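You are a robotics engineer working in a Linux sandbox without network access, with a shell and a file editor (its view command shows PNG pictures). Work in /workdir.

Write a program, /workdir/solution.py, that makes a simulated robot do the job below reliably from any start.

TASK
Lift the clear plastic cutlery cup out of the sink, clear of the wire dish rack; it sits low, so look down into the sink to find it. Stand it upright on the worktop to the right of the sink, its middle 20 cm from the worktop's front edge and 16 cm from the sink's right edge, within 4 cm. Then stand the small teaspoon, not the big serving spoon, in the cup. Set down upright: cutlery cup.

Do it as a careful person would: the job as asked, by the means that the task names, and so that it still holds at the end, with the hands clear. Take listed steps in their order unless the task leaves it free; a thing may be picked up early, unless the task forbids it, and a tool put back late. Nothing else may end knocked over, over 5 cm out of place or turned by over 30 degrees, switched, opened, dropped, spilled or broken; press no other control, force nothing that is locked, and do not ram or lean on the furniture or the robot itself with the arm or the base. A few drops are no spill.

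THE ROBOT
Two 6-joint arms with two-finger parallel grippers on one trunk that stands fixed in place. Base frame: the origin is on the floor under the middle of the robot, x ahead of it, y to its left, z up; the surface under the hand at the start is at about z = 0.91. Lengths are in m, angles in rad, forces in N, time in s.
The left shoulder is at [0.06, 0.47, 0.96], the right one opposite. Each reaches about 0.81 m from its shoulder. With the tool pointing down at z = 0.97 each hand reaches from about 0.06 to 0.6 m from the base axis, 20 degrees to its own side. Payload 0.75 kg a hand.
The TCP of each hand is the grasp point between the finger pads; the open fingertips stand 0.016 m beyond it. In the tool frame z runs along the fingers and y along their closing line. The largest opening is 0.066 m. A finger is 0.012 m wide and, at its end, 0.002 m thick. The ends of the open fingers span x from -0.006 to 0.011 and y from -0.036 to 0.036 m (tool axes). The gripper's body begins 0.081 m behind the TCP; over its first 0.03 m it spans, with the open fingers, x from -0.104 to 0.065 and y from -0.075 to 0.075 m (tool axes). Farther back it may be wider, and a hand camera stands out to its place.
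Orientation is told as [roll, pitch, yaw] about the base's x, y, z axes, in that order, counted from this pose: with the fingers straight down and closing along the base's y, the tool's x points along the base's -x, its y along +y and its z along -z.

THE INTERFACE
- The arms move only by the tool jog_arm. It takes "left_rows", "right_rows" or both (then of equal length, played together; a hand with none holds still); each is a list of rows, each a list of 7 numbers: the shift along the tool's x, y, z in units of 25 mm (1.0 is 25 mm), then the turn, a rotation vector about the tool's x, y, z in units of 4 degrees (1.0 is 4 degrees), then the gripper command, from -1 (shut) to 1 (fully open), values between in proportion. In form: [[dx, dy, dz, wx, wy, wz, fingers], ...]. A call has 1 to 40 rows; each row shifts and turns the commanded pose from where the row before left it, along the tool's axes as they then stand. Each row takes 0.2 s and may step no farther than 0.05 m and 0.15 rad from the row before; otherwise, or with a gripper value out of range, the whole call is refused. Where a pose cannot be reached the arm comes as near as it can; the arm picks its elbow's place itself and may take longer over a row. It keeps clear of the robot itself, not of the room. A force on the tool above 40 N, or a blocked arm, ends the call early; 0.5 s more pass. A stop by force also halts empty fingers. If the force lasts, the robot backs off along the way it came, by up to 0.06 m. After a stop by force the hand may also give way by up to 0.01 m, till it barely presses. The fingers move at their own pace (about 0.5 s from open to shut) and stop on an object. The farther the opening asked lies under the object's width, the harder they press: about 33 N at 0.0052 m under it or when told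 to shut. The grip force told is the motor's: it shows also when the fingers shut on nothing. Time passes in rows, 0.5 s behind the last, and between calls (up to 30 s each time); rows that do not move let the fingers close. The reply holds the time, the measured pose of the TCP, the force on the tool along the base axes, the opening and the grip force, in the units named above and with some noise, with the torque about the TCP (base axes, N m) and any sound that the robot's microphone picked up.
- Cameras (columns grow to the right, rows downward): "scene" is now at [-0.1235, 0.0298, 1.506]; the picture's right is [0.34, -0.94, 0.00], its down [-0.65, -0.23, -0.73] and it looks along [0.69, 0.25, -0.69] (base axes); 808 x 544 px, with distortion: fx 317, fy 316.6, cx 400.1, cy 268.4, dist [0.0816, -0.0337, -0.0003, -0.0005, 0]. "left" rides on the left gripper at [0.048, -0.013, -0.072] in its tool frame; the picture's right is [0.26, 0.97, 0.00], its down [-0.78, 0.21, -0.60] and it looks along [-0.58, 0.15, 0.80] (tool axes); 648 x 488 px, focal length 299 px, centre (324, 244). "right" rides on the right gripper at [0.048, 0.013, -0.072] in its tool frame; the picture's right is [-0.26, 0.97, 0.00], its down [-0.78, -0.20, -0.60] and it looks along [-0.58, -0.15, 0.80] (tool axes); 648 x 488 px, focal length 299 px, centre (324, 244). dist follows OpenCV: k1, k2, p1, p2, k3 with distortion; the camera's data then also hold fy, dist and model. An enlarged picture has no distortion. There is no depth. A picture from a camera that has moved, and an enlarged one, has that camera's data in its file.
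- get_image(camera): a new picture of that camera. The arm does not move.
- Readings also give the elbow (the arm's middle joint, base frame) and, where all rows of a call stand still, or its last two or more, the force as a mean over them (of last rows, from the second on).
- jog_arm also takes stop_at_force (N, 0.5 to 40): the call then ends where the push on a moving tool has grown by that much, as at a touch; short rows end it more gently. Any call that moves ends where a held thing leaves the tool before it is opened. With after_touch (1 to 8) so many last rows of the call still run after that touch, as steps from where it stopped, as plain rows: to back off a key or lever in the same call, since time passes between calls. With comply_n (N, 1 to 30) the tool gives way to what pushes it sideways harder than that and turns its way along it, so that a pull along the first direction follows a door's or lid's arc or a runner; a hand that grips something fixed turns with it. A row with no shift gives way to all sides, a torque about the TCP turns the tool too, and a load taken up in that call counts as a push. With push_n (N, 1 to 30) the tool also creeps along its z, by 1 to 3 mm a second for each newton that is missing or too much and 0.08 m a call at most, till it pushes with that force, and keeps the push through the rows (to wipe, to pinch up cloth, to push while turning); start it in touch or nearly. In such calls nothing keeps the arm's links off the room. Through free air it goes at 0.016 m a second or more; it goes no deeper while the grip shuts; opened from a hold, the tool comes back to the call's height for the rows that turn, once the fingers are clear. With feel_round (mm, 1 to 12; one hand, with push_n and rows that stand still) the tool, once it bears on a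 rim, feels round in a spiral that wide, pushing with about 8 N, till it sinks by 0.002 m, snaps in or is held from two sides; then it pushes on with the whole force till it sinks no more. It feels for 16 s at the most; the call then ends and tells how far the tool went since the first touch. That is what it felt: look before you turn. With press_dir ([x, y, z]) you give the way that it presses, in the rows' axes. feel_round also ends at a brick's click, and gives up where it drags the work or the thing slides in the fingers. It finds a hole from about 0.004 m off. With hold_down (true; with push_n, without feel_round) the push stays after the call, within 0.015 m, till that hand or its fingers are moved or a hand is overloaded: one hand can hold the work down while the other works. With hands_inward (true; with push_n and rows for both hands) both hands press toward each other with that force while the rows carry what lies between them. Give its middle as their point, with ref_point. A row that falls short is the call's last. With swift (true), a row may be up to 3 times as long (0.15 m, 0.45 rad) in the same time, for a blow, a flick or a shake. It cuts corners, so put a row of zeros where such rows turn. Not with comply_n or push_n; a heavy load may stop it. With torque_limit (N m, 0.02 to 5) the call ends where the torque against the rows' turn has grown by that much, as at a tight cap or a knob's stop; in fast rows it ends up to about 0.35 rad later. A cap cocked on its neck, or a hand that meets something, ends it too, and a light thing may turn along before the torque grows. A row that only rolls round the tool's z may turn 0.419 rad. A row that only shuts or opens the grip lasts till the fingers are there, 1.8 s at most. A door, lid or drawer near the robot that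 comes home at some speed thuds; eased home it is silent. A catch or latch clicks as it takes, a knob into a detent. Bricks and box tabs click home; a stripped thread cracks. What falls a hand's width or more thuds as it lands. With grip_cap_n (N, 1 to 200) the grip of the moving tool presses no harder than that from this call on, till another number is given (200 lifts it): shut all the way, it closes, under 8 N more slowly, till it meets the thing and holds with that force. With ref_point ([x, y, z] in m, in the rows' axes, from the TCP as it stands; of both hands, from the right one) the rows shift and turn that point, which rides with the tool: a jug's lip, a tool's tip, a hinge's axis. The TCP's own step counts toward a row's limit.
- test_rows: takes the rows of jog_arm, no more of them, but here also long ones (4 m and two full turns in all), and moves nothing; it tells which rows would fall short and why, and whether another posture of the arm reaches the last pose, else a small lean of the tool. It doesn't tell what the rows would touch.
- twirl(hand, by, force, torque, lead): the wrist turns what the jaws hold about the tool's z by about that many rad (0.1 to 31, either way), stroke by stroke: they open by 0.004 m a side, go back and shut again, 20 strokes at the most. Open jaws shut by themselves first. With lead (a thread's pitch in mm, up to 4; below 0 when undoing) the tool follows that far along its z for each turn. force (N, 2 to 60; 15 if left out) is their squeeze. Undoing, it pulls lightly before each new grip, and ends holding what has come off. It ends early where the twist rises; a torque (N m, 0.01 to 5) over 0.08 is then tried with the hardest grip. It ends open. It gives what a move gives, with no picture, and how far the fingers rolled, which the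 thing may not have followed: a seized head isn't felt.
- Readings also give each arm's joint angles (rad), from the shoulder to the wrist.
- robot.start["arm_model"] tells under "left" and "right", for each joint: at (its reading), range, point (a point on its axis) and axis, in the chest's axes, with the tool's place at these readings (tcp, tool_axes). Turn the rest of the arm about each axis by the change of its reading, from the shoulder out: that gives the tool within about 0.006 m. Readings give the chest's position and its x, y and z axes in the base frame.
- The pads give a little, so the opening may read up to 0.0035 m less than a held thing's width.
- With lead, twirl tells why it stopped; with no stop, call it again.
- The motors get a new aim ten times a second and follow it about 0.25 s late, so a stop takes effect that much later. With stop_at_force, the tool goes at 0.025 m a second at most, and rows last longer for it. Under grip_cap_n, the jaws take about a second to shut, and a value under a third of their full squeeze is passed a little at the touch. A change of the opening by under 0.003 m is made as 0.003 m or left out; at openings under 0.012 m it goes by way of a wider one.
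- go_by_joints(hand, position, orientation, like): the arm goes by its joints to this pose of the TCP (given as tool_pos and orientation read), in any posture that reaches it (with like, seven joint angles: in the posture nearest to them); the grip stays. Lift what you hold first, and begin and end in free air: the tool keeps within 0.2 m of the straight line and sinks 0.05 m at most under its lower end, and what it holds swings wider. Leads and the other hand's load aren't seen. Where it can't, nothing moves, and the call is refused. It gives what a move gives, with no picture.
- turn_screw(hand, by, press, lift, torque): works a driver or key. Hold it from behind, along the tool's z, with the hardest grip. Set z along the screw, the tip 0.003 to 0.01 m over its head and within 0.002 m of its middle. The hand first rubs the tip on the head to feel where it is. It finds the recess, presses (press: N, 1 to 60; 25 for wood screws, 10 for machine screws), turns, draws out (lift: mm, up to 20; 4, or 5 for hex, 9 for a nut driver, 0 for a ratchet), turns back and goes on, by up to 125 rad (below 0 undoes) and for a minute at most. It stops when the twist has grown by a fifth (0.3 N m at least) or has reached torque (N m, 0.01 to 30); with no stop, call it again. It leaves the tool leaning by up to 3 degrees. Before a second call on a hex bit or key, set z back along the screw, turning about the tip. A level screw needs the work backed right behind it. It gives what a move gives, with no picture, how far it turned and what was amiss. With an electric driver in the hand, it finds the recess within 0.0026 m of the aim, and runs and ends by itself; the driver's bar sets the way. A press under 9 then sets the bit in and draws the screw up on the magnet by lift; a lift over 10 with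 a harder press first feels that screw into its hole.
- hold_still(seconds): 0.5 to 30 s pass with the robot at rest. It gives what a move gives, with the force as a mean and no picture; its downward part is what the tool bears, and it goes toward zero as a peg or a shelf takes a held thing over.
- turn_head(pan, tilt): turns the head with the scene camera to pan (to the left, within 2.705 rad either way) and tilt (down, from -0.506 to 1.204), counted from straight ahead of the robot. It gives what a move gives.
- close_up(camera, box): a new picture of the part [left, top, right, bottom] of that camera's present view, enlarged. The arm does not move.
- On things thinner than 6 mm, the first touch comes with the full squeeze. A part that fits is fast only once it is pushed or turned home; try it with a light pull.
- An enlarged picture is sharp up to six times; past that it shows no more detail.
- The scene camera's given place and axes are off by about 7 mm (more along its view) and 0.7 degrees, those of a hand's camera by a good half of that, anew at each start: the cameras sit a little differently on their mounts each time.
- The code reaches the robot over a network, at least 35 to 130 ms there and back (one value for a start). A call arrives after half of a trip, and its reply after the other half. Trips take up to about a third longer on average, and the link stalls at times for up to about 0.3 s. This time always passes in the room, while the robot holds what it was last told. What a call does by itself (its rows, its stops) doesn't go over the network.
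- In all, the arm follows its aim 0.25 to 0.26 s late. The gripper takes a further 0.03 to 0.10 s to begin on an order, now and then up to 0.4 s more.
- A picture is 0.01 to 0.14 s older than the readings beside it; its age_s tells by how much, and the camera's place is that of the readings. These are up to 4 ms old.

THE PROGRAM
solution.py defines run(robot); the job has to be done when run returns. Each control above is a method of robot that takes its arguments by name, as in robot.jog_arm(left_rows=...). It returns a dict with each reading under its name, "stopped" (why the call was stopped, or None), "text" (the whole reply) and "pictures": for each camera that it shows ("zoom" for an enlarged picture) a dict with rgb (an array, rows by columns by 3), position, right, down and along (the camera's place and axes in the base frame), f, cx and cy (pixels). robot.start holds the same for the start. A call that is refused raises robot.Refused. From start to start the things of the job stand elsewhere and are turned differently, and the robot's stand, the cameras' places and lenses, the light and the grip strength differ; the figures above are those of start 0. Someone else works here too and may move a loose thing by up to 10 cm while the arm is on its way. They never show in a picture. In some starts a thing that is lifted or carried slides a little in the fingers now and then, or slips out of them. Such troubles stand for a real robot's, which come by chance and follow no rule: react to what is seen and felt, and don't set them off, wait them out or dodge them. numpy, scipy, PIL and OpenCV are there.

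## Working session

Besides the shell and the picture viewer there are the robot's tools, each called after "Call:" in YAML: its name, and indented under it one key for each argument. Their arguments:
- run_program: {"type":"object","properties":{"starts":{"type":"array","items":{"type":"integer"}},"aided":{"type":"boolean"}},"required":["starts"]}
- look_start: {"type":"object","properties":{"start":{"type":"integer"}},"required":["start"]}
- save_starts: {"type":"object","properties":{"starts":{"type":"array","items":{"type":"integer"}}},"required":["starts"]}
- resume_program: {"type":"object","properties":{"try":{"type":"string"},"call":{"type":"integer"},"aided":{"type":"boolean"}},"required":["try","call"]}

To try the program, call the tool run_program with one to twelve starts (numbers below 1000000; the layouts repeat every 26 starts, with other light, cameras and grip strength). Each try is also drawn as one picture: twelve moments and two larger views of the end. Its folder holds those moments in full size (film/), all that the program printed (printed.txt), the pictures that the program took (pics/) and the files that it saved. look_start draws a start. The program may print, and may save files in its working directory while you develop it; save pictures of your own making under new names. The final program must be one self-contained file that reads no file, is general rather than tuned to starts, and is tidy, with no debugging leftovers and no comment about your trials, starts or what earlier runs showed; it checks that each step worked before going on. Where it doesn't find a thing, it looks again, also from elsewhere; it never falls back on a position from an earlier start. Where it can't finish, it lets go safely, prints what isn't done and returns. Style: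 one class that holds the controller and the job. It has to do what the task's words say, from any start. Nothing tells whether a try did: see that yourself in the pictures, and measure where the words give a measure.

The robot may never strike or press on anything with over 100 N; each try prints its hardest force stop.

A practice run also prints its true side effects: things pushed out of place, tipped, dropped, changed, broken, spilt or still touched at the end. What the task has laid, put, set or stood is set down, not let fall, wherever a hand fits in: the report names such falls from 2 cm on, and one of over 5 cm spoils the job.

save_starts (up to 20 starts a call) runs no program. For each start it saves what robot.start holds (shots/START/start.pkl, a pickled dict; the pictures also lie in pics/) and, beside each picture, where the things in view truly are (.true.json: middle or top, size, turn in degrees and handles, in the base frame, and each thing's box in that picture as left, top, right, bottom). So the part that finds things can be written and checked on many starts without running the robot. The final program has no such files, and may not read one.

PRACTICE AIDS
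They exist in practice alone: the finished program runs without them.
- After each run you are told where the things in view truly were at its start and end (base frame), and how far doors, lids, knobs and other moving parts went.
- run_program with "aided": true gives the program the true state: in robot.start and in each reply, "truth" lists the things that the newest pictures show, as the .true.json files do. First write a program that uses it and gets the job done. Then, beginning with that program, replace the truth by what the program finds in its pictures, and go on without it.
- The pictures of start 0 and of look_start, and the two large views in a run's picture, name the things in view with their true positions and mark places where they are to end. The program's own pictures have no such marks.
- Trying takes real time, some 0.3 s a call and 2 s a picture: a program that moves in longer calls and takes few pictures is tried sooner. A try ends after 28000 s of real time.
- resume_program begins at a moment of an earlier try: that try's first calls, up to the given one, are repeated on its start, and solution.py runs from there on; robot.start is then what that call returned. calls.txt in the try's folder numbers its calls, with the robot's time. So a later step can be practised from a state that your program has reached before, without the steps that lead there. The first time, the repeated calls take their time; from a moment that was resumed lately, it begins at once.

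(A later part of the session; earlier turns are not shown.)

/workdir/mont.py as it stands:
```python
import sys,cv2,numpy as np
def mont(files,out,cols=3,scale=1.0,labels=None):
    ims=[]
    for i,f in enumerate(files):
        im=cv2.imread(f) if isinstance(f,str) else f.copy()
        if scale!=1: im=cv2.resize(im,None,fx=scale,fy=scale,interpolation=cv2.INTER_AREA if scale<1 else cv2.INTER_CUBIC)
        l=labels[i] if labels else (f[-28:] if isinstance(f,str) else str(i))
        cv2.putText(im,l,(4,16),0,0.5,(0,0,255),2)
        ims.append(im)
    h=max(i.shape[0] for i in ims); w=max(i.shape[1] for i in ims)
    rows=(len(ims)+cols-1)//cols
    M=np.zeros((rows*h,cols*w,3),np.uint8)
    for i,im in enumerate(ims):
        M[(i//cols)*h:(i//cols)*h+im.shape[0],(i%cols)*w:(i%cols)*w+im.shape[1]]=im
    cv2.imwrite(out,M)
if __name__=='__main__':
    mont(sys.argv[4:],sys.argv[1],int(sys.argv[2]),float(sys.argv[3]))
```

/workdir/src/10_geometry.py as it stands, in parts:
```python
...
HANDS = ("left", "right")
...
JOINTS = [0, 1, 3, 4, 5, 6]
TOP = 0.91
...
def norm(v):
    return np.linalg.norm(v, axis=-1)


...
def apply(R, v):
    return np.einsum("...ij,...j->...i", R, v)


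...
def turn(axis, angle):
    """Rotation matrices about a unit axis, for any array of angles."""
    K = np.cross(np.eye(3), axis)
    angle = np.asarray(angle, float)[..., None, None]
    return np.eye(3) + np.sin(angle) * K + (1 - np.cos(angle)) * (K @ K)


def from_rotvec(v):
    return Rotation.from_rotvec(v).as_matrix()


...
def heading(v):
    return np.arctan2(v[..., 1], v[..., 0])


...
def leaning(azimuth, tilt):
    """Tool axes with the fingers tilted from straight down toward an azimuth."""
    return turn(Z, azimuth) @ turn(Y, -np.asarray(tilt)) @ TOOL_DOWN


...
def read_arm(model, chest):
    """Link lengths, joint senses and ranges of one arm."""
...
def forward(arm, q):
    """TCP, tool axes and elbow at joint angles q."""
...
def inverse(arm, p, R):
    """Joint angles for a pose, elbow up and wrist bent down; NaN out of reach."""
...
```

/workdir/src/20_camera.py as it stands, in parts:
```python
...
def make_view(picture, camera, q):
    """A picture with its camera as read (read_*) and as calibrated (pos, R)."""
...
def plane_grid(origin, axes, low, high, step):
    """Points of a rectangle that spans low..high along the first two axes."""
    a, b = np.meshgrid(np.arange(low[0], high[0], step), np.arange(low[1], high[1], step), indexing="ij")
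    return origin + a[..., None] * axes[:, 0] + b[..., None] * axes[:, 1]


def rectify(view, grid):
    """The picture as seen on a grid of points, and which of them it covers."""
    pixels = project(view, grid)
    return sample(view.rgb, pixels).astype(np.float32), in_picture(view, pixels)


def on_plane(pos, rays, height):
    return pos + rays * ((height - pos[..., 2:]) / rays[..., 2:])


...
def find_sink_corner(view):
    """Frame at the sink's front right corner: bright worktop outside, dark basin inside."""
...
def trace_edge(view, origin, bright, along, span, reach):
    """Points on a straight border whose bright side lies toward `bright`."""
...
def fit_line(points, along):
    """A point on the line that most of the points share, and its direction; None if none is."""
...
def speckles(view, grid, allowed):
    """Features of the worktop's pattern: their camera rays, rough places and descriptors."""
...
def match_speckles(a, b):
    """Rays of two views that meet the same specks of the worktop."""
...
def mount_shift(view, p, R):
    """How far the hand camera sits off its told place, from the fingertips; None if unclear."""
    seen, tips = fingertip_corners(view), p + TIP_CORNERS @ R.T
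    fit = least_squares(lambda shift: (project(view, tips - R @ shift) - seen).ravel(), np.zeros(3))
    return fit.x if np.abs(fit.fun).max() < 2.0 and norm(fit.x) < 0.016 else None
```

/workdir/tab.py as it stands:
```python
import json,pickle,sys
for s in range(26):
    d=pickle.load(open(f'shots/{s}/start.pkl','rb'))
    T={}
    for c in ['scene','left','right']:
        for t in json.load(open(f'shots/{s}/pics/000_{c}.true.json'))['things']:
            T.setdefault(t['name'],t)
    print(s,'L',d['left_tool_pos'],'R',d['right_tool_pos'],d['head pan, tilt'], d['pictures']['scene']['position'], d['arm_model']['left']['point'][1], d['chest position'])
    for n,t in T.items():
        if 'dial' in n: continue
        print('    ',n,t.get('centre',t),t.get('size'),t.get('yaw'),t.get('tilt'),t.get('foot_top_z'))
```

View /workdir/v/a.png

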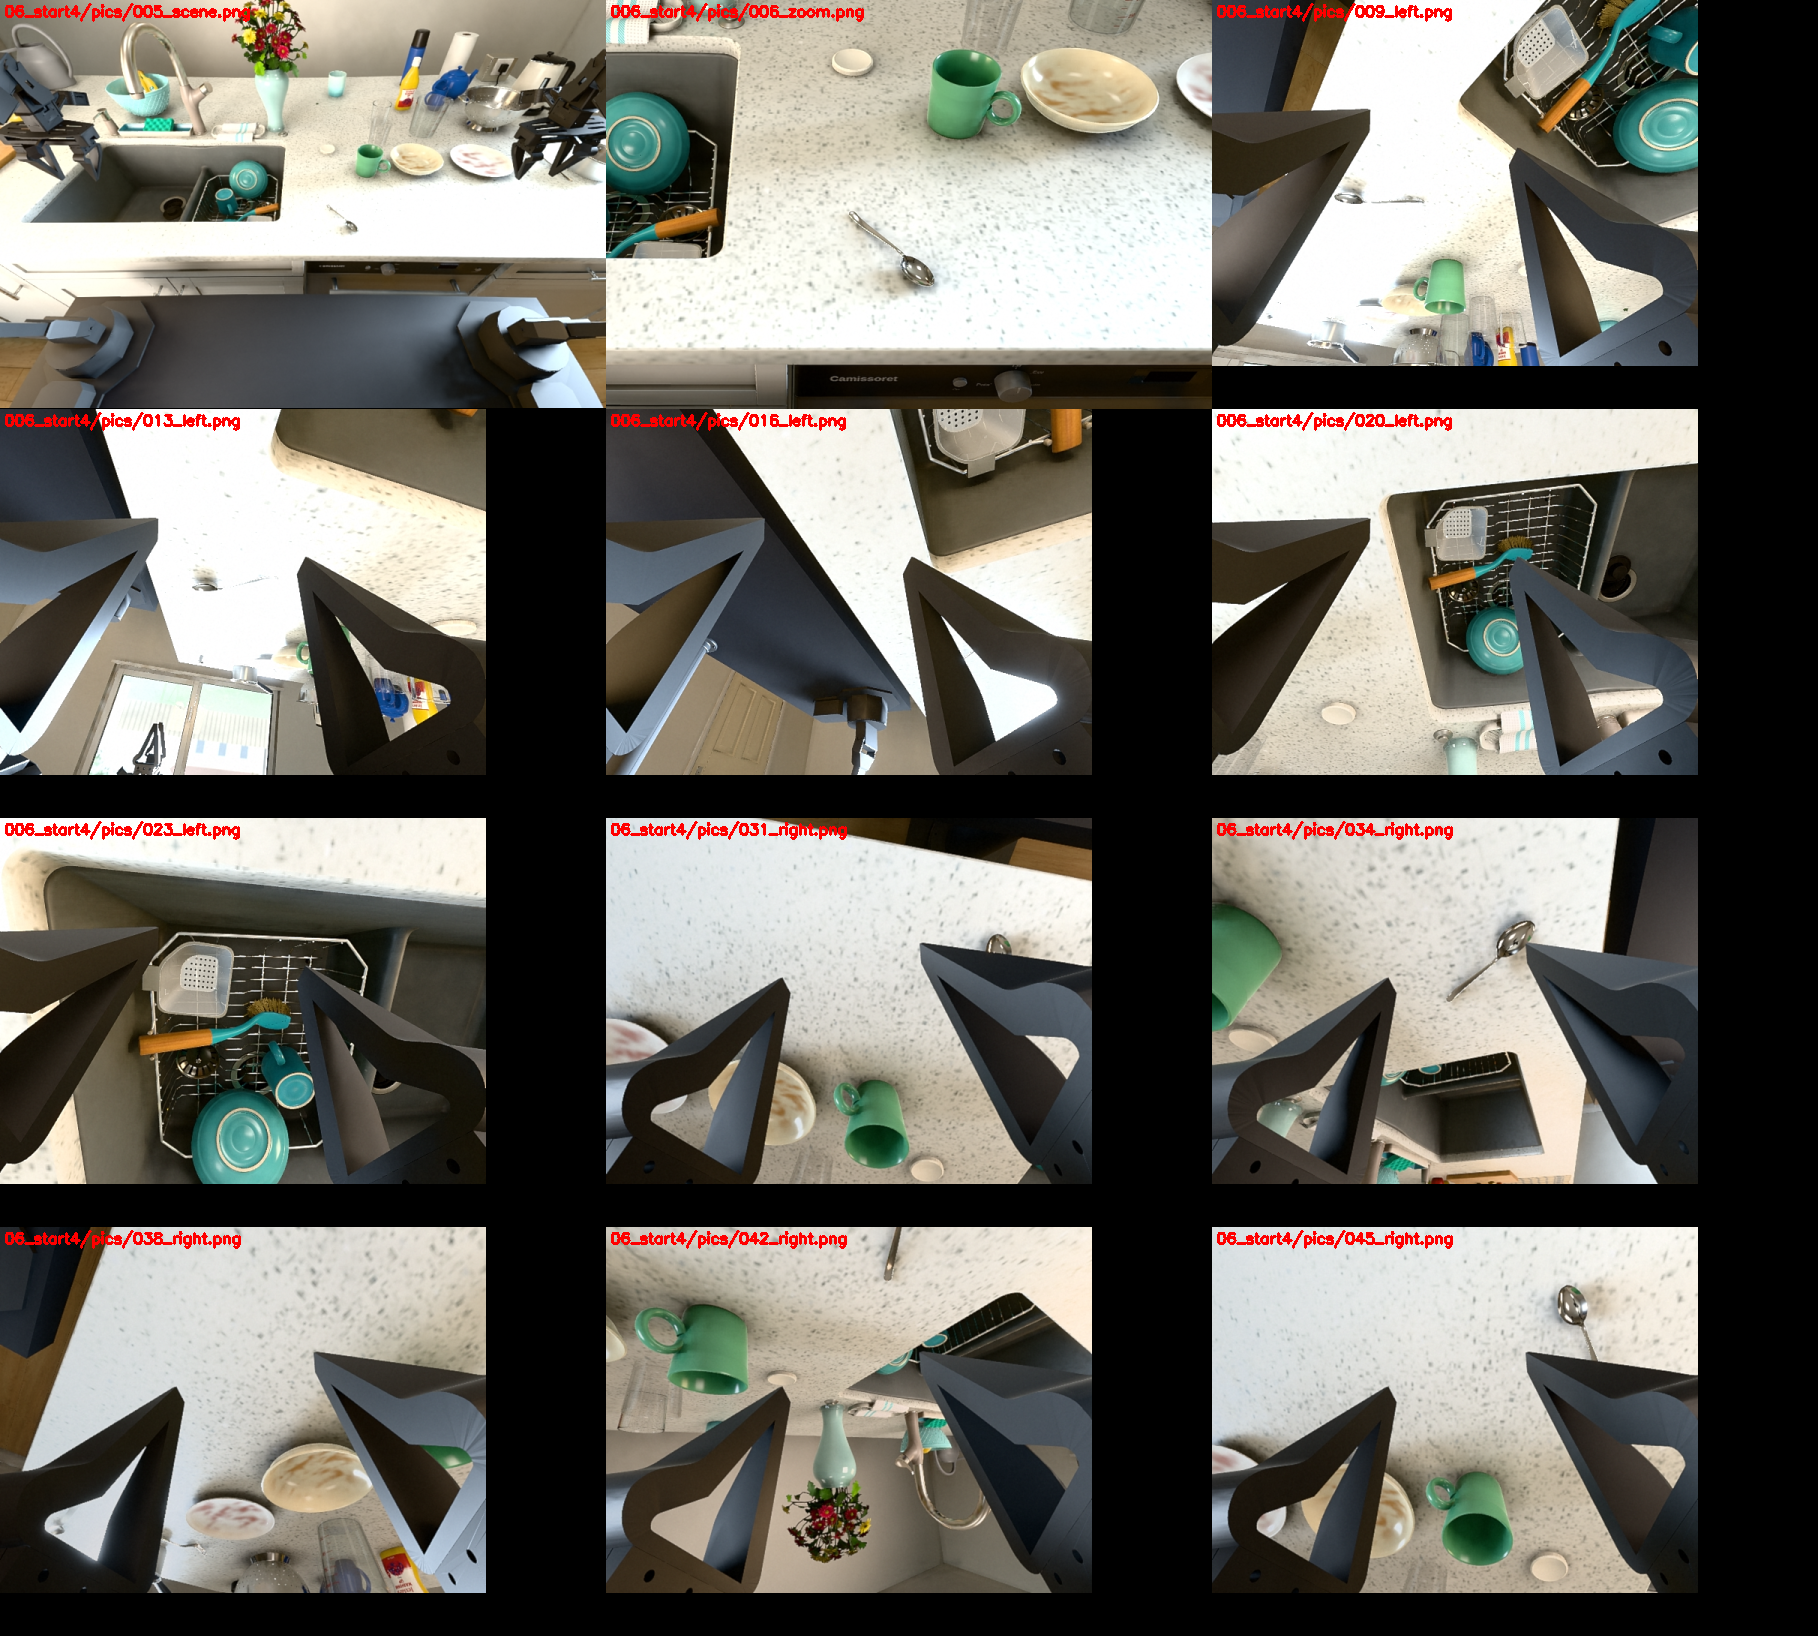

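```bash
cd /workdir && cat > t2.py <<'EOF'
exec(open('src/10_geometry.py').read());exec(open('src/20_camera.py').read())
import pickle,time,sys
np.set_printoptions(suppress=True,linewidth=200,precision=2)
def tr(r,n):
    for t in r.get('truth') or []:
        if t['name']==n and 'centre' in t: return t
D={}
for s in (4,6,10):
    S,st,log=pickle.load(open(f'runs/006_start{s}/log.pkl','rb'))
    arms={h:read_arm(S['arm_model'][h],np.array(S['chest position'])) for h in HANDS}
    V=[make_view(p,c,np.array(r[c+'_joint angles'])[JOINTS] if c!='scene' else None) for c,p,r in log]
    c=find_sink_corner(V[0])
    grid=plane_grid(c.origin,c.axes,(-0.12,-0.55),(0.35,0.4),0.001);loc=(grid-c.origin)@c.axes;allowed=(loc[...,0]<-0.01)|(loc[...,1]<-0.01)
    V=V[1:]
    for w in V: w.specks=speckles(w,grid,allowed)
    M=[(i,j,*m) for i in range(len(V)) for j in range(i) if V[i].specks and V[j].specks and (m:=match_speckles(V[i],V[j]))]
    shifts={h:[m for w in V if w.camera==h and (m:=mount_shift(w,*forward(arms[h],w.q)[:2])) is not None] for h in HANDS}
    D[s]=(arms,V,M,shifts,st,[tr(r,'teaspoon') for c,p,r in log][1:],tr(S,'cutlery cup'))
    print(s,len(M),{h:np.array(v)*1e3 for h,v in shifts.items()})
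pickle.dump(D,open('d6.pkl','wb'))
EOF
python3 t2.py; python3 tab.py | head -40
```

```text
4 36 {'left': array([], dtype=float64), 'right': array([[ 5.75,  0.27, -6.07],
       [ 5.83,  0.57, -5.97],
       [ 5.78,  0.27, -6.2 ]])}
6 37 {'left': array([], dtype=float64), 'right': array([[ 1.4 ,  1.45,  0.13],
       [ 1.81,  2.05, -0.18],
       [ 0.72,  1.69,  0.43]])}
10 33 {'left': array([[-1.44, -1.64, -1.79]]), 'right': array([[-0.15,  0.25, -0.92],
       [-0.2 ,  0.24, -0.94]])}
0 L [0.2593, 0.1302, 1.0985] R [0.28, -0.0775, 1.0975] [0.344, 0.754] [-0.1235  0.0298  1.506 ] [0.06, 0.47, 0.0] [-0.0, 0.0001, 0.9601]
     cutlery cup [0.468, 0.162, 0.709] [0.115, 0.097, 0.108] -95.0 0 [0.655, 0.764]
     teaspoon [0.361, -0.143, 0.917] [0.14, 0.029, 0.014] -171.0 0 [0.91, 0.924]
     dishwasher power button [0.292, -0.205, 0.771] None None None None
     green mug [0.601, -0.246, 0.955] [0.124, 0.085, 0.09] -120.0 0 [0.91, 1.0]
1 L [0.2973, 0.1932, 1.0989] R [0.2775, -0.0854, 1.0978] [-0.269, 0.883] [-0.1283 -0.0216  1.4951] [0.06, 0.47, 0.0] [-0.0001, -0.0001, 0.9599]
     cutlery cup [0.468, 0.162, 0.709] [0.115, 0.097, 0.108] -95.0 0 [0.655, 0.764]
     right worktop {'name': 'right worktop', 'top': [0.58, -0.63, 0.91], 'size': [1.12, 0.6], 'yaw': -90.0} [1.12, 0.6] -90.0 None None
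     teaspoon [0.547, -0.088, 0.917] [0.14, 0.029, 0.014] 108.0 0 [0.91, 0.924]
     dishwasher power button [0.292, -0.205, 0.771] None None None None
     green mug [0.601, -0.246, 0.955] [0.124, 0.085, 0.09] -120.0 0 [0.91, 1.0]
2 L [0.2692, 0.1099, 1.0977] R [0.2721, -0.1018, 1.1302] [-0.284, 0.862] [-0.1275 -0.0232  1.4966] [0.06, 0.47, 0.0] [-0.0001, -0.0001, 0.9601]
     cutlery cup [0.518, 0.112, 0.709] [0.115, 0.097, 0.108] -95.0 0 [0.655, 0.764]
     right worktop {'name': 'right worktop', 'top': [0.63, -0.68, 0.91], 'size': [1.12, 0.6], 'yaw': -90.0} [1.12, 0.6] -90.0 None None
     teaspoon [0.558, -0.156, 0.917] [0.14, 0.029, 0.014] -29.0 0 [0.91, 0.924]
3 L [0.3443, 0.3598, 1.0993] R [0.3007, -0.4697, 1.1579] [0.435, 1.035] [-0.1421  0.0301  1.4834] [0.06, 0.47, 0.0] [0.0, -0.0, 0.9599]
     cutlery cup [0.468, 0.362, 0.709] [0.115, 0.097, 0.108] -95.0 0 [0.655, 0.764]
     right worktop {'name': 'right worktop', 'top': [0.58, -0.43, 0.91], 'size': [1.12, 0.6], 'yaw': -90.0} [1.12, 0.6] -90.0 None None
     teaspoon [0.316, 0.057, 0.917] [0.14, 0.029, 0.014] 109.0 0 [0.91, 0.924]
     dishwasher start button [0.292, -0.345, 0.771] None None None None
     serving spoon [0.37, -0.758, 0.916] [0.216, 0.037, 0.018] -90.0 2 [0.902, 0.929]
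     side plate [0.65, -0.45, 0.92] [0.2, 0.197, 0.02] -90.0 0 [0.91, 0.93]
     dish brush [0.546, 0.423, 0.722] [0.254, 0.054, 0.133] -89.0 1 [0.653, 0.79]
4 L [0.3058, 0.1795, 1.141] R [0.2646, -0.1182, 1.0979] [0.164, 0.775] [-0.1206  0.0143  1.5041] [0.06, 0.47, 0.0] [-0.0001, 0.0, 0.96]
     cutlery cup [0.468, 0.162, 0.709] [0.115, 0.097, 0.108] -95.0 0 [0.655, 0.764]
     teaspoon [0.381, -0.114, 0.917] [0.14, 0.029, 0.014] -146.0 0 [0.91, 0.924]
     dishwasher power button [0.292, -0.205, 0.771] None None None None
     green mug [0.601, -0.246, 0.955] [0.124, 0.085, 0.09] -120.0 0 [0.91, 1.0]
5 L [0.289, 0.2058, 1.1273] R [0.2851, -0.0557, 1.0973] [-0.136, 0.709] [-0.117  -0.0123  1.5101] [0.06, 0.47, 0.0] [0.0001, 0.0, 0.96]
     cutlery cup [0.468, 0.262, 0.709] [0.115, 0.097, 0.108] -95.0 0 [0.655, 0.764]
     right worktop {'name': 'right worktop', 'top': [0.58, -0.53, 0.91], 'size': [1.12, 0.6], 'yaw': -90.0} [1.12, 0.6] -90.0 None None
     teaspoon [0.334, -0.06, 0.917] [0.14, 0.029, 0.014] -38.0 0 [0.91, 0.924]
     dishwasher power button [0.292, -0.105, 0.771] None None None None
     green mug [0.601, -0.146, 0.955] [0.124, 0.085, 0.09] -120.0 0 [0.91, 1.0]
6 L [0.2861, 0.0457, 1.0974] R [0.3055, -0.1796, 1.1438] [0.113, 0.749] [-0.1187  0.0101  1.5065] [0.06, 0.47, 0.0] [0.0, 0.0001, 0.9599]
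     cutlery cup [0.468, 0.062, 0.709] [0.115, 0.097, 0.108] -95.0 0 [0.655, 0.764]
     right worktop {'name': 'right worktop', 'top': [0.58, -0.73, 0.91], 'size': [1.12, 0.6], 'yaw': -90.0} [1.12, 0.6] -90.0 None None
     teaspoon [0.447, -0.249, 0.917] [0.14, 0.029, 0.014] 154.0 0 [0.91, 0.924]
     green mug [0.601, -0.346, 0.955] [0.124, 0.085, 0.09] -120.0 0 [0.91, 1.0]
     dishwasher power button [0.292, -0.305, 0.771] None None None None
```

```bash
cd /workdir && cat > tab2.py <<'EOF'
import json,glob,numpy as np
for s in range(26):
    T={}
    for f in glob.glob(f'shots/{s}/pics/*.true.json'):
        for t in json.load(open(f))['things']:
            if 'centre' in t: T[t['name']]=t
    c=T.get('cutlery cup');sp=T.get('teaspoon')
    st=np.array(c['centre'])-[0.468,0.162,0.709] if c else None
    if sp:
        p=np.array(sp['centre']);y=np.radians(sp['yaw']);g=p[:2]-0.045*np.array([np.cos(y),np.sin(y)])
        o=[]
        for sy in (0.47,-0.47):
            w=g-[0.06,sy];o.append('%.2f %5.0f'%(np.linalg.norm(w),(np.degrees(y-np.arctan2(w[1],w[0]))+180)%360-180))
        print(s,None if st is None else st[:2].round(2),p[:2],sp['yaw'],'| L',o[0],'| R',o[1],'| goal d', None if st is None else np.linalg.norm(p[:2]-st[:2]-[.45,-.09]).round(2))
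    else: print(s,st,None)
EOF
python3 tab2.py
```

```text
0 [0. 0.] [ 0.361 -0.143] -171.0 | L 0.70  -111 | R 0.48   145 | goal d 0.1
1 [0. 0.] [ 0.547 -0.088] 108.0 | L 0.78   158 | R 0.60    74 | goal d 0.1
2 [ 0.05 -0.05] [ 0.558 -0.156] -29.0 | L 0.76    24 | R 0.57   -65 | goal d 0.06
3 [0.  0.2] [0.316 0.057] 109.0 | L 0.53   168 | R 0.55    48 | goal d 0.14
4 [0. 0.] [ 0.381 -0.114] -146.0 | L 0.66   -89 | R 0.52   167 | goal d 0.07
5 [0.  0.1] [ 0.334 -0.06 ] -38.0 | L 0.56    27 | R 0.50   -99 | goal d 0.14
6 [ 0.  -0.1] [ 0.447 -0.249] 154.0 | L 0.85  -146 | R 0.47   129 | goal d 0.06
7 [0.1 0.1] [ 0.527 -0.232] -122.0 | L 0.83   -68 | R 0.56  -151 | goal d 0.24
8 [0. 0.] [ 0.345 -0.297] 69.0 | L 0.85   141 | R 0.30    43 | goal d 0.23
9 [0.05 0.15] [ 0.468 -0.115] -68.0 | L 0.67   -14 | R 0.56  -113 | goal d 0.18
10 [0.1 0.2] [ 0.512 -0.11 ] 15.0 | L 0.72    70 | R 0.54   -25 | goal d 0.22
11 [0.  0.1] [ 0.417 -0.237] -6.0 | L 0.77    60 | R 0.39   -43 | goal d 0.25
12 [0. 0.] [ 0.451 -0.317] -143.0 | L 0.87   -82 | R 0.46  -166 | goal d 0.23
13 [0. 0.] [ 0.435 -0.175] -65.0 | L 0.70    -6 | R 0.49  -108 | goal d 0.09
14 [0.  0.2] [ 0.3   -0.143] 63.0 | L 0.69   134 | R 0.36    10 | goal d 0.29
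15 [0.05 0.05] [ 0.508 -0.123] 105.0 | L 0.79   159 | R 0.55    72 | goal d 0.08
16 [0.   0.05] [ 0.35  -0.157] 81.0 | L 0.73   148 | R 0.39    37 | goal d 0.15
17 [0.1 0.1] [ 0.497 -0.291] 72.0 | L 0.91   134 | R 0.44    54 | goal d 0.31
18 [0.1 0.1] [ 0.55  -0.114] -171.0 | L 0.79  -124 | R 0.65   155 | goal d 0.12
19 [0.  0.1] [ 0.357 -0.316] 175.0 | L 0.86  -118 | R 0.37   151 | goal d 0.34
20 [0.1 0.1] [ 0.474 -0.157] 77.0 | L 0.78   136 | R 0.49    43 | goal d 0.18
21 [0.05 0.05] [ 0.424 -0.339] 33.0 | L 0.90   102 | R 0.34    15 | goal d 0.31
22 [0.1 0.1] [ 0.537 -0.138] -15.0 | L 0.74    39 | R 0.55   -53 | goal d 0.15
23 [0.1 0.1] [ 0.521 -0.019] -151.0 | L 0.68  -108 | R 0.69   166 | goal d 0.04
24 [0. 0.] [ 0.436 -0.286] -114.0 | L 0.82   -53 | R 0.45  -144 | goal d 0.2
25 [0.05 0.05] [ 0.377 -0.29 ] -107.0 | L 0.79   -42 | R 0.40  -141 | goal d 0.28
```

```bash
cd /workdir && cat > t3.py <<'EOF'
exec(open('src/10_geometry.py').read());exec(open('src/20_camera.py').read())
import pickle,time,sys
np.set_printoptions(suppress=True,linewidth=200,precision=2)
D=pickle.load(open('d6.pkl','rb'))
def place(v,arms,e):
    if v.camera=='scene': return v.read_pos+v.read_R@e[6:9], v.read_R@from_rotvec(e[9:12])
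    p0,R0,_=forward(arms[v.camera],v.q);p,R,_=forward(arms[v.camera],v.q+e[:6])
    return p+R@(R0.T@(v.read_pos-p0)+e[6:9])+e[12:15], R@R0.T@v.read_R@from_rotvec(e[9:12])
def solve(arms,V,M,shifts,base=0.002,nu=(0.0007,0.1),use=None):
    cams=['left','right','scene'];r=np.radians
    sig=np.array([[*r([2,.6,.6,4,1,4]),*[.004]*3,*r([.4]*3),*[base]*3]]*2+[[*[1e-3]*6,.007,.007,.01,*r([.7]*3),*[1e-6]*3]])
    mean=np.zeros_like(sig)
    for k,h in enumerate(HANDS):
        if len(shifts[h]): mean[k,6:9]=np.median(shifts[h],0);sig[k,6:9]=0.0007
    M=[m for m in M if use is None or (m[0] in use and m[1] in use)]
    I=np.concatenate([[m[0]]*len(m[2]) for m in M]);J=np.concatenate([[m[1]]*len(m[2]) for m in M])
    A=np.concatenate([m[2] for m in M]);B=np.concatenate([m[3] for m in M])
    def poses(x):
        E=mean+sig*x[:45].reshape(3,15);N=x[45:].reshape(-1,6)
        P=[place(v,arms,E[cams.index(v.camera)]) for v in V]
        return E,np.array([p[0] for p in P])+N[:,:3]*nu[0],np.array([p[1] for p in P])@from_rotvec(N[:,3:]*r(nu[1]))
    def res(x):
        E,P,R=poses(x)
        a=on_plane(P[I],apply(R[I],A),TOP);b=on_plane(P[J],apply(R[J],B),TOP)
        s=np.hypot(norm(a-P[I]),norm(b-P[J]))*0.002
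        d=((a-b)[:,:2]/s[:,None]).ravel()
        return np.r_[x,d/(1+d*d/4)**.25]
    t=time.time();f=least_squares(res,np.zeros(45+6*len(V)),max_nfev=15)
    E,P,R=poses(f.x);n=len(f.x)
    C=np.linalg.inv(f.jac.T@f.jac)
    print(' t %.1f nfev %d rms %.2f prior %.1f nuis %.1f'%(time.time()-t,f.nfev,np.sqrt(np.mean(f.fun[n:]**2)),(f.x[:45]**2).sum(),(f.x[45:]**2).sum()))
    for e in E: print('   ',np.degrees(e[:6]),e[6:9]*1e3,np.degrees(e[9:12]),e[12:]*1e3)
    return E,P,R,C,sig,mean,f.x
for s,(arms,V,M,shifts,st,sp,cup) in D.items():
    print(s,[None if t is None else t['centre'] for t in sp][::3])
    for base,use in ((1e-6,None),(0.003,None),(1e-6,[0,1,2,4,6,7,8])):
        E,P,R,C,sig,mean,x=solve(arms,V,M,shifts,base,use=use)
        for k,h in enumerate(HANDS):
            q=inverse(arms[h],np.array([0.42,0.1 if k==0 else -0.2,0.95]),leaning(0,0))
            def tcp(x): e=(mean+sig*x[:45].reshape(3,15))[k];return forward(arms[h],q+e[:6])[0]+e[12:]
            Jt=np.array([(tcp(x+1e-3*np.eye(len(x))[i])-tcp(x))*1e3 for i in range(len(x))]).T
            print('     ',h,(tcp(x)-forward(arms[h],q)[0])*1e3,'sd',np.sqrt(np.diag(Jt@C@Jt.T))*1e3)
        for v,p,r_ in zip(V,P,R): v.pos,v.R=p,r_
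        o=np.array([0.365,0.07,TOP])+st;o[2]=TOP
        for k in (0,4,6,10):
            out=[]
            for l in (fit_line(trace_edge(V[k],o,-Y,X,(0.04,0.34),(-0.04,0.05)),X),fit_line(trace_edge(V[k],o,-X,Y,(0.04,0.34),(-0.04,0.05)),Y),fit_line(trace_edge(V[k],o,X,Y,(-0.5,0.1),(-0.16,-0.08)),Y)):
                out.append(None if l is None else ((l[0]-st)[:2].round(4).tolist(),np.degrees(heading(l[1])).round(1).item()))
            print('      ',k,out)
EOF
python3 t3.py
```

```text
4 [[0.381, -0.114, 0.917], [0.381, -0.114, 0.917], [0.381, -0.114, 0.917], [0.381, -0.114, 0.917]]
 t 4.4 nfev 11 rms 0.26 prior 12.6 nuis 6.4
    [ 0.53  0.15 -0.31 -0.93  1.79  0.65] [-0.96  5.43 -2.91] [ 0.07 -0.04 -0.09] [ 0. -0.  0.]
    [ 0.95 -0.02  0.15 -2.82  1.62 -4.62] [ 5.97  0.29 -6.37] [-0.14  0.04 -0.02] [-0.  0.  0.]
    [ 0.  0.  0.  0. -0. -0.] [-2.46  4.01  5.37] [ 0.04 -0.49  0.14] [-0. -0.  0.]
      left [-4.6   2.58  0.37] sd [1.19 1.3  1.34]
      right [-3.62 -5.5  -0.26] sd [1.   1.31 1.11]
       0 [([0.555, 0.0736], 0.2), ([0.3631, 0.1686], 90.0), ([0.2269, -0.1533], 90.0)]
       4 [([0.555, 0.0808], 0.0), ([0.365, 0.26], 90.0), None]
       6 [None, None, ([0.2446, -0.226], 90.3)]
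       10 [None, None, None]
 t 4.4 nfev 11 rms 0.26 prior 12.9 nuis 4.4
    [ 0.4   0.1  -0.24 -0.96  1.82  0.49] [-0.78  5.45 -2.92] [ 0.03 -0.05 -0.1 ] [ 0.21 -1.73 -0.44]
    [ 0.85  0.01  0.33 -2.83  1.42 -4.69] [ 5.99  0.24 -6.17] [-0.15  0.02 -0.01] [-0.17  1.21  0.81]
    [ 0. -0.  0. -0. -0. -0.] [-2.81  3.93  7.62] [ 0.06 -0.46  0.16] [0. 0. 0.]
      left [-3.76  1.99 -0.03] sd [2.45 2.89 1.6 ]
      right [-3.44 -5.03 -0.62] sd [2.42 2.93 1.25]
       0 [([0.555, 0.0731], 0.0), ([0.3638, 0.1686], 89.1), ([0.2271, -0.1537], 89.9)]
       4 [([0.555, 0.0801], 0.0), ([0.3652, 0.26], 90.0), None]
       6 [None, None, ([0.2452, -0.226], 90.2)]
       10 [None, None, None]
 t 3.7 nfev 10 rms 0.24 prior 11.7 nuis 1.9
    [ 0.51  0.02 -0.35 -0.94  1.81  0.76] [-0.58  4.28 -1.03] [ 0.17 -0.01 -0.06] [ 0. -0.  0.]
    [ 1.19  0.04  0.17 -2.83  1.51 -4.46] [ 5.9   0.21 -6.17] [-0.13  0.02 -0.01] [-0.  0.  0.]
    [ 0. -0.  0.  0.  0. -0.] [-1.87  5.05  7.35] [ 0.05 -0.57  0.07] [ 0. -0.  0.]
      left [-4.39  2.63  1.71] sd [1.77 2.39 2.1 ]
      right [-4.53 -3.87 -0.85] sd [1.77 2.22 1.87]
       0 [([0.555, 0.0739], 0.2), ([0.362, 0.1686], 90.0), ([0.2262, -0.1521], 90.2)]
       4 [([0.555, 0.0811], 0.1), ([0.3632, 0.26], 90.2), None]
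       6 [None, None, ([0.2444, -0.224], 90.4)]
       10 [None, None, None]
6 [[0.447, -0.249, 0.917], [0.447, -0.249, 0.917], [0.447, -0.249, 0.917], [0.447, -0.249, 0.917]]
 t 3.4 nfev 8 rms 0.30 prior 13.3 nuis 7.0
    [-2.1  -0.32  0.2   4.53  0.6   1.19] [3.62 5.07 1.01] [0.17 0.33 0.17] [ 0.  0. -0.]
    [-0.85  0.14 -0.41  2.8  -0.04  1.84] [ 0.95  1.46 -0.  ] [0.27 0.39 0.35] [-0. -0.  0.]
    [ 0.  0.  0.  0. -0.  0.] [ 1.75  1.26 -0.44] [ 0.47 -0.37 -0.9 ] [0. 0. 0.]
      left [0.43 3.99 2.42] sd [1.36 1.56 1.79]
      right [0.12 3.52 1.22] sd [1.08 1.48 1.38]
       0 [([0.555, 0.0788], 0.1), ([0.3932, 0.16], 86.5), ([0.235, -0.1788], 90.0)]
       4 [([0.461, 0.106], -0.0), ([0.372, 0.182], 90.0), ([0.2528, -0.118], 90.0)]
       6 [None, None, ([0.2525, -0.16], 90.2)]
       10 [None, None, ([0.2531, -0.368], 89.0)]
 t 3.3 nfev 8 rms 0.30 prior 14.0 nuis 3.3
    [-1.7  -0.15 -0.01  4.51  0.58  1.53] [2.55 4.99 0.2 ] [0.15 0.36 0.19] [ 1.33  2.7  -0.52]
    [-0.85  0.18 -0.41  2.81 -0.07  1.89] [ 1.02  1.51 -0.01] [0.27 0.39 0.34] [-0.96 -2.28  0.95]
    [-0.  0. -0.  0. -0.  0.] [ 2.32  1.39 -2.98] [ 0.46 -0.32 -0.87] [-0. -0. -0.]
      left [-0.09  3.62  1.5 ] sd [2.55 3.01 2.23]
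      right [-0.79  1.37  1.86] sd [2.47 3.08 1.5 ]
       0 [([0.555, 0.0771], 0.0), ([0.3925, 0.158], 86.2), ([0.234, -0.1766], 90.0)]
       4 [([0.461, 0.105], -0.0), ([0.372, 0.182], 90.0), ([0.2517, -0.1241], 89.9)]
       6 [None, None, ([0.2514, -0.166], 90.3)]
       10 [None, None, ([0.2515, -0.37], 89.0)]
 t 3.1 nfev 8 rms 0.30 prior 11.3 nuis 4.1
    [-1.81 -0.17  0.08  4.44  0.55  1.36] [3.03 5.17 0.59] [0.14 0.32 0.16] [ 0.  0. -0.]
    [-1.16 -0.25 -0.01  2.8   0.05  1.65] [1.06 1.55 0.08] [0.22 0.39 0.33] [-0. -0. -0.]
    [-0. -0. -0.  0.  0.  0.] [ 2.45  2.08 -1.4 ] [ 0.47 -0.24 -0.83] [ 0. -0. -0.]
      left [-0.72  1.97  1.75] sd [1.6  2.05 1.96]
      right [-0.18  0.32  2.19] sd [1.69 2.37 1.83]
       0 [([0.555, 0.0759], -0.0), ([0.3922, 0.156], 85.9), ([0.2331, -0.1813], 89.9)]
       4 [([0.461, 0.1037], -0.4), ([0.3711, 0.182], 89.9), ([0.2509, -0.12], 89.9)]
       6 [None, None, ([0.2508, -0.162], 90.1)]
       10 [None, None, ([0.2504, -0.37], 89.1)]
10 [[0.512, -0.11, 0.917], [0.512, -0.11, 0.917], [0.512, -0.11, 0.917], [0.512, -0.11, 0.917]]
 t 3.1 nfev 8 rms 0.38 prior 8.3 nuis 7.8
    [ 1.14 -0.04  0.02 -3.42 -0.48 -0.01] [-2.08 -2.05 -2.46] [0.27 0.04 0.23] [ 0. -0.  0.]
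    [-0.8  -0.49  0.14  2.54  0.09 -0.59] [-0.3  -0.2  -0.23] [ 0.01 -0.14  0.03] [-0.  0. -0.]
    [ 0.  0.  0.  0. -0.  0.] [-4.66  2.42  4.51] [ 0.13 -0.37 -0.31] [ 0. -0. -0.]
      left [ 2.36 -0.17  0.58] sd [1.13 1.37 0.88]
      right [-2.    1.39  3.32] sd [1.   0.86 0.82]
       0 [([0.555, 0.0755], -0.2), ([0.3711, 0.152], 90.6), ([0.2285, -0.228], 89.8)]
       4 [([0.555, 0.0769], -0.1), ([0.3722, 0.238], 90.0), None]
       6 [None, None, None]
       10 [([0.5545, 0.0758], -0.0), ([0.3716, 0.238], 89.6), None]
 t 3.2 nfev 8 rms 0.38 prior 8.1 nuis 6.7
    [ 1.18  0.03  0.07 -3.43 -0.57 -0.04] [-2.04 -2.07 -2.34] [0.26 0.04 0.23] [ 0.06 -0.47  0.94]
    [-0.81 -0.56 -0.07  2.52  0.34 -0.54] [-0.29 -0.16 -0.48] [ 0.02 -0.13  0.02] [-0.01 -0.31 -2.01]
    [-0.  0.  0. -0. -0. -0.] [-4.24  2.55  4.52] [ 0.12 -0.34 -0.27] [ 0. -0.  0.]
      left [ 2.2  -0.99  0.67] sd [2.5  2.91 0.97]
      right [-1.84  1.06  2.94] sd [2.43 2.77 0.98]
       0 [([0.555, 0.0745], -0.2), ([0.3712, 0.152], 90.7), ([0.2282, -0.23], 89.8)]
       4 [([0.555, 0.0758], -0.1), ([0.3725, 0.238], 89.8), None]
       6 [None, None, ([0.239, -0.4013], 96.7)]
       10 [([0.5545, 0.0748], -0.0), ([0.3719, 0.238], 89.7), None]
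 t 3.3 nfev 9 rms 0.33 prior 4.7 nuis 1.4
    [ 0.98  0.05 -0.01 -3.27 -0.53 -0.24] [-1.82 -2.04 -2.1 ] [ 0.22 -0.    0.17] [-0. -0.  0.]
    [-0.73 -0.22 -0.1   2.38  0.2  -0.51] [-0.18  0.22 -0.97] [ 0.03 -0.05 -0.04] [-0. -0.  0.]
    [-0.  0. -0. -0.  0.  0.] [-5.68  0.9   5.48] [ 0.05 -0.32 -0.35] [ 0. -0. -0.]
      left [ 3.2   0.29 -0.08] sd [1.76 2.69 1.41]
      right [-1.47  1.82  2.4 ] sd [2.13 1.48 1.33]
       0 [([0.555, 0.0751], -0.1), ([0.3713, 0.152], 90.8), ([0.2292, -0.228], 89.9)]
       4 [([0.555, 0.0764], -0.2), ([0.3725, 0.236], 89.8), None]
       6 [None, None, ([0.2406, -0.403], 96.0)]
       10 [([0.5549, 0.0717], -0.0), ([0.369, 0.232], 90.0), None]
```

```bash
cd /workdir && cat > t4.py <<'EOF'
src=open('t3.py').read().split('for s,(arms')[0];exec(src)
from mont import mont
ims=[];lab=[];K={}
for s,(arms,V,M,shifts,st,sp,cup) in D.items():
    E,P,R,C,sig,mean,x=solve(arms,V,M,shifts,1e-6)
    for v,p,r_ in zip(V,P,R): v.pos,v.R=p,r_
    K[s]=(V,st,E)
    for k in (4,5):
        for z in (0.764,0.66):
            o=np.array(cup['centre']);o[2]=z
            g=plane_grid(o,turn(Z,np.radians(-5)),(-0.075,-0.075),(0.075,0.075),0.0004)
            im=rectify(V[k],g)[0][::-1,::-1,::-1].astype(np.uint8).copy()
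            for t in range(12,375,25): im[t,::4]=(0,0,255);im[::4,t]=(0,0,255)
            ims.append(im);lab.append(f'{s} {k} {z} {(V[k].pos-o).round(2)}')
pickle.dump(K,open('k6.pkl','wb'))
mont(ims,'v/a.png',4,1.2,lab)
EOF
python3 t4.py >/dev/null
```

```text
(no output)
```

View /workdir/v/a.png

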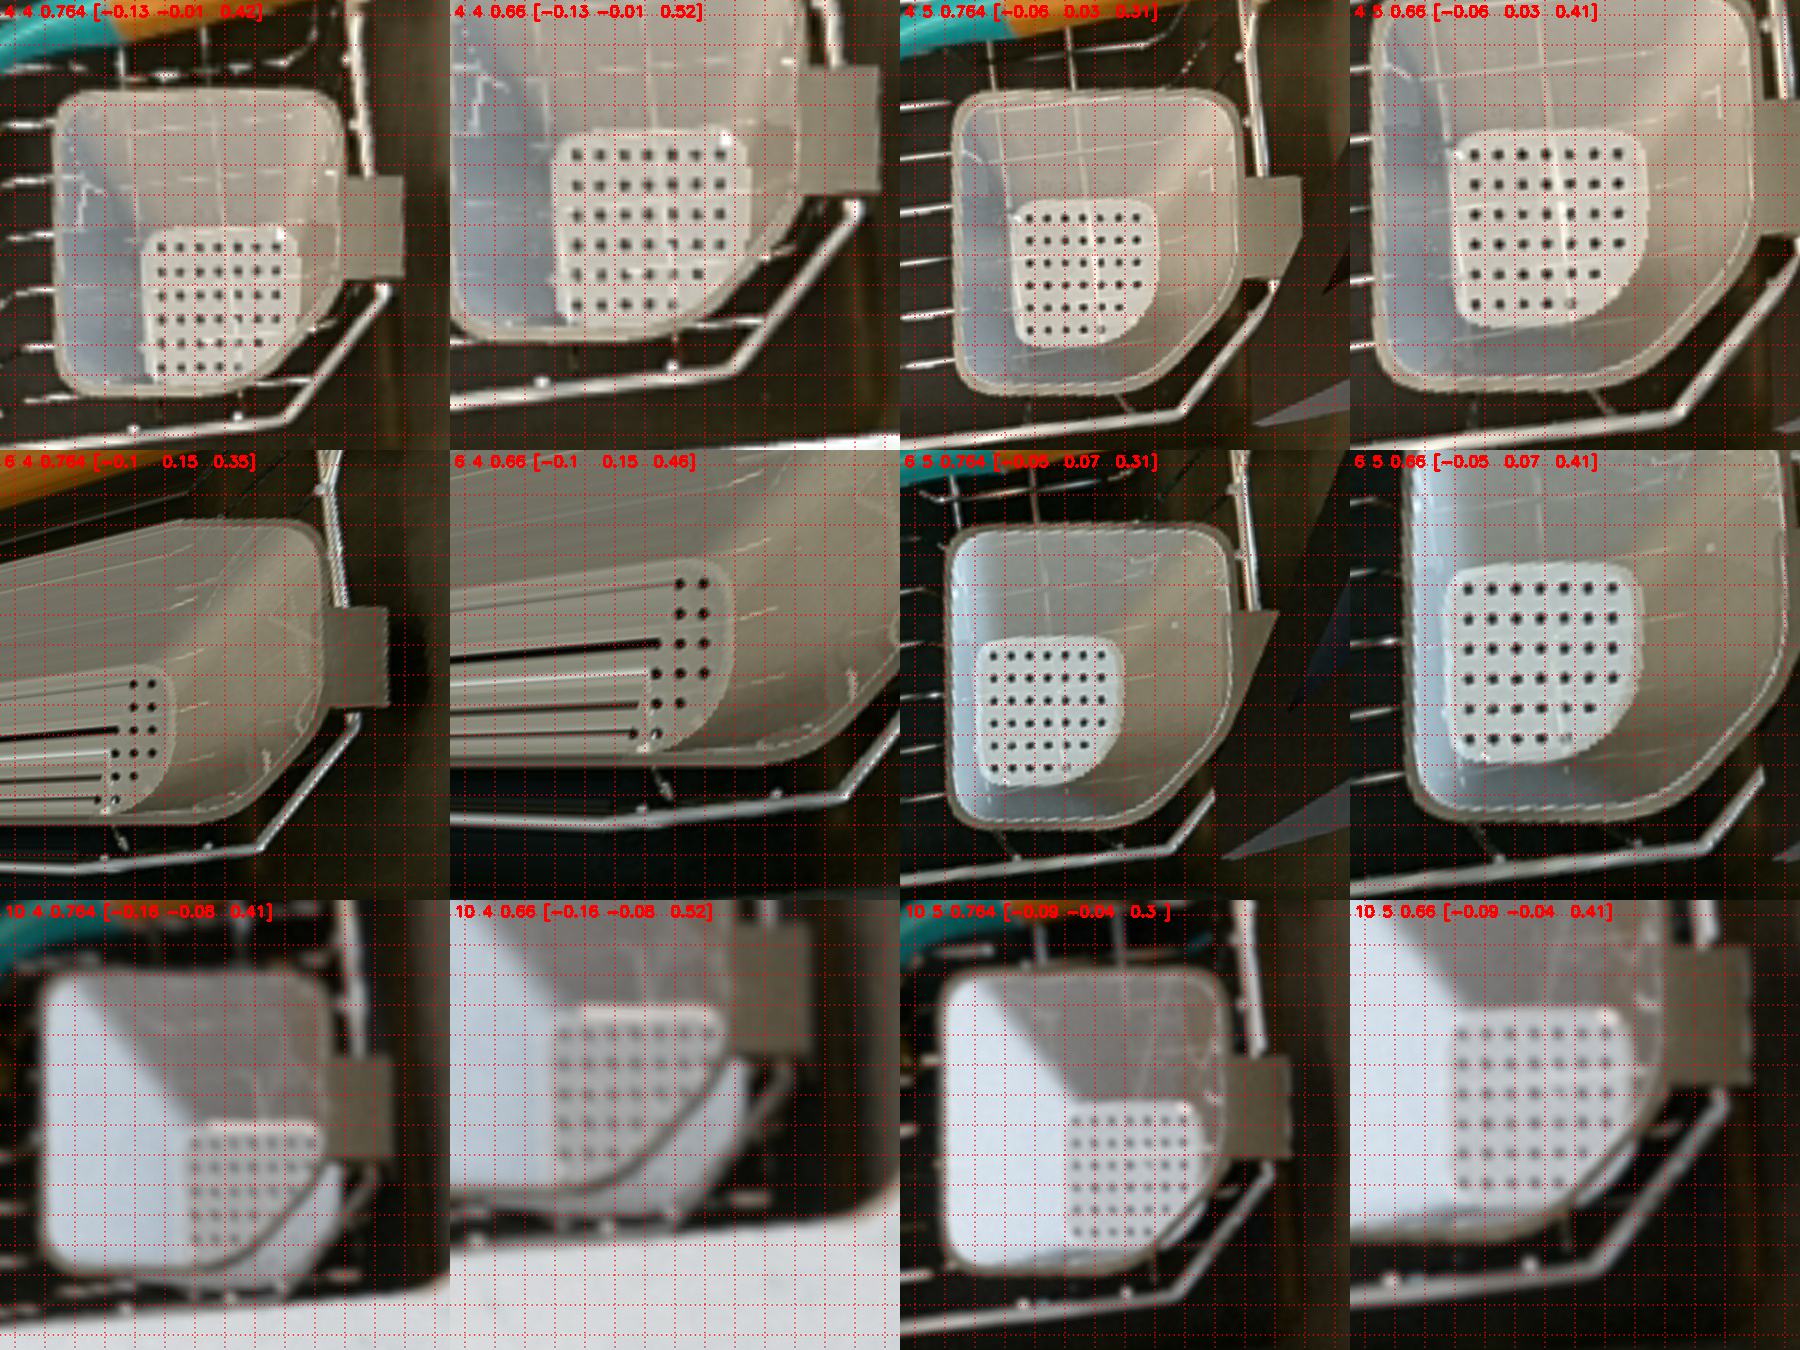

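```bash
cd /workdir
python3 - <<'EOF'
exec(open('src/10_geometry.py').read())
import pickle
S=pickle.load(open('shots/0/start.pkl','rb'))
for h in HANDS: print(read_arm(S['arm_model'][h],np.array(S['chest position'])))
print(S.keys()); print(S['text'][:1500])
EOF
cat runs/006_start4/calls.txt | head -20; ls runs/006_start4/film; python3 - <<'EOF'
import cv2
im=cv2.imread('/workdir/runs/006_start4/film.png');print(im.shape)
EOF
```

```text
namespace(shoulder=array([0.06  , 0.4701, 0.9601]), sense=np.float64(-1.0), upper=np.float64(0.30583699906976586), crank=np.float64(0.19595304128762556), fore=np.float64(0.29997729914111837), hand=np.float64(0.19981326282306686), range=array([[-3.05433,  3.05433],
       [-1.81514,  1.22173],
       [ 0.03491,  3.10669],
       [-3.05433,  3.05433],
       [-1.8326 ,  2.19911],
       [-3.05433,  3.05433]]))
namespace(shoulder=array([ 0.06  , -0.4699,  0.9601]), sense=np.float64(1.0), upper=np.float64(0.3058379636343403), crank=np.float64(0.19582420066934814), fore=np.float64(0.2999912998738463), hand=np.float64(0.19971572296642043), range=array([[-3.05433,  3.05433],
       [-1.81514,  1.22173],
       [ 0.03491,  3.10669],
       [-3.05433,  3.05433],
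       [-1.8326 ,  2.19911],
       [-3.05433,  3.05433]]))
dict_keys(['stopped', 'text', 'time_s', 'left_tool_pos', 'left_orientation', 'left_ft_force', 'left_moment', 'left_opening', 'left_gripper_force', 'left_joint angles', 'left_elbow', 'right_tool_pos', 'right_orientation', 'right_ft_force', 'right_moment', 'right_opening', 'right_gripper_force', 'right_joint angles', 'right_elbow', 'chest position', 'chest axes', 'head pan, tilt', 'pictures', 'arm_model'])
time_s: 0.0
left_tool_pos: [0.2593, 0.1302, 1.0985]
left_orientation: [0.011, 0.007, 0.0]
left_ft_force: [-0.9, -0.1, 0.3]
left_moment: [0.02, -0.03, -0.02]
left_opening: 0.0659
left_gripper_force: 0.0
left_joint angles: [1.04, 0.138, 0.0, 1.267, 0.002, 1.749, 1.038]
left_elbow: [0.1111, 0.3828, 1.2489]
right_tool_pos: [0.28, -0.0775, 1.0975]
right_orientation: [-0.01, 0.005, 0.0]
right_ft_force: [-0.4, -0.4, -0.3]
right_moment: [-0.02, 0.01, 0.01]
right_opening: 0.0659
right_gripper_force: 0.1
right_joint angles: [1.059, 0.365, 0.0, 0.942, 0.0, 1.847, 1.059]
right_elbow: [0.139, -0.3282, 1.2189]
chest position: [-0.0, 0.0001, 0.9601]
chest axes: [[1.0, 0.0, 0.0], [0.0, 1.0, 0.0], [0.0, 0.0, 1.0]]
head pan, tilt: [0.344, 0.754]
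1 2.2 s jog_arm
2 4.6 s jog_arm
3 5.8 s turn_head
4 5.8 s get_image
5 5.9 s close_up
6 8.7 s jog_arm
7 9.7 s hold_still
8 9.8 s get_image
9 11.3 s jog_arm
10 12.4 s hold_still
11 12.5 s get_image
12 14.3 s jog_arm
13 15.3 s hold_still
14 15.4 s get_image
15 18.7 s jog_arm
16 19.8 s hold_still
17 19.8 s get_image
18 21.4 s jog_arm
19 22.5 s hold_still
20 22.5 s get_image
00_0s.png
01_6s.png
02_6s.png
03_11s.png
04_19s.png
05_24s.png
06_24s.png
07_29s.png
08_37s.png
09_42s.png
10_47s.png
11_51s.png
(1000, 1280, 3)
```

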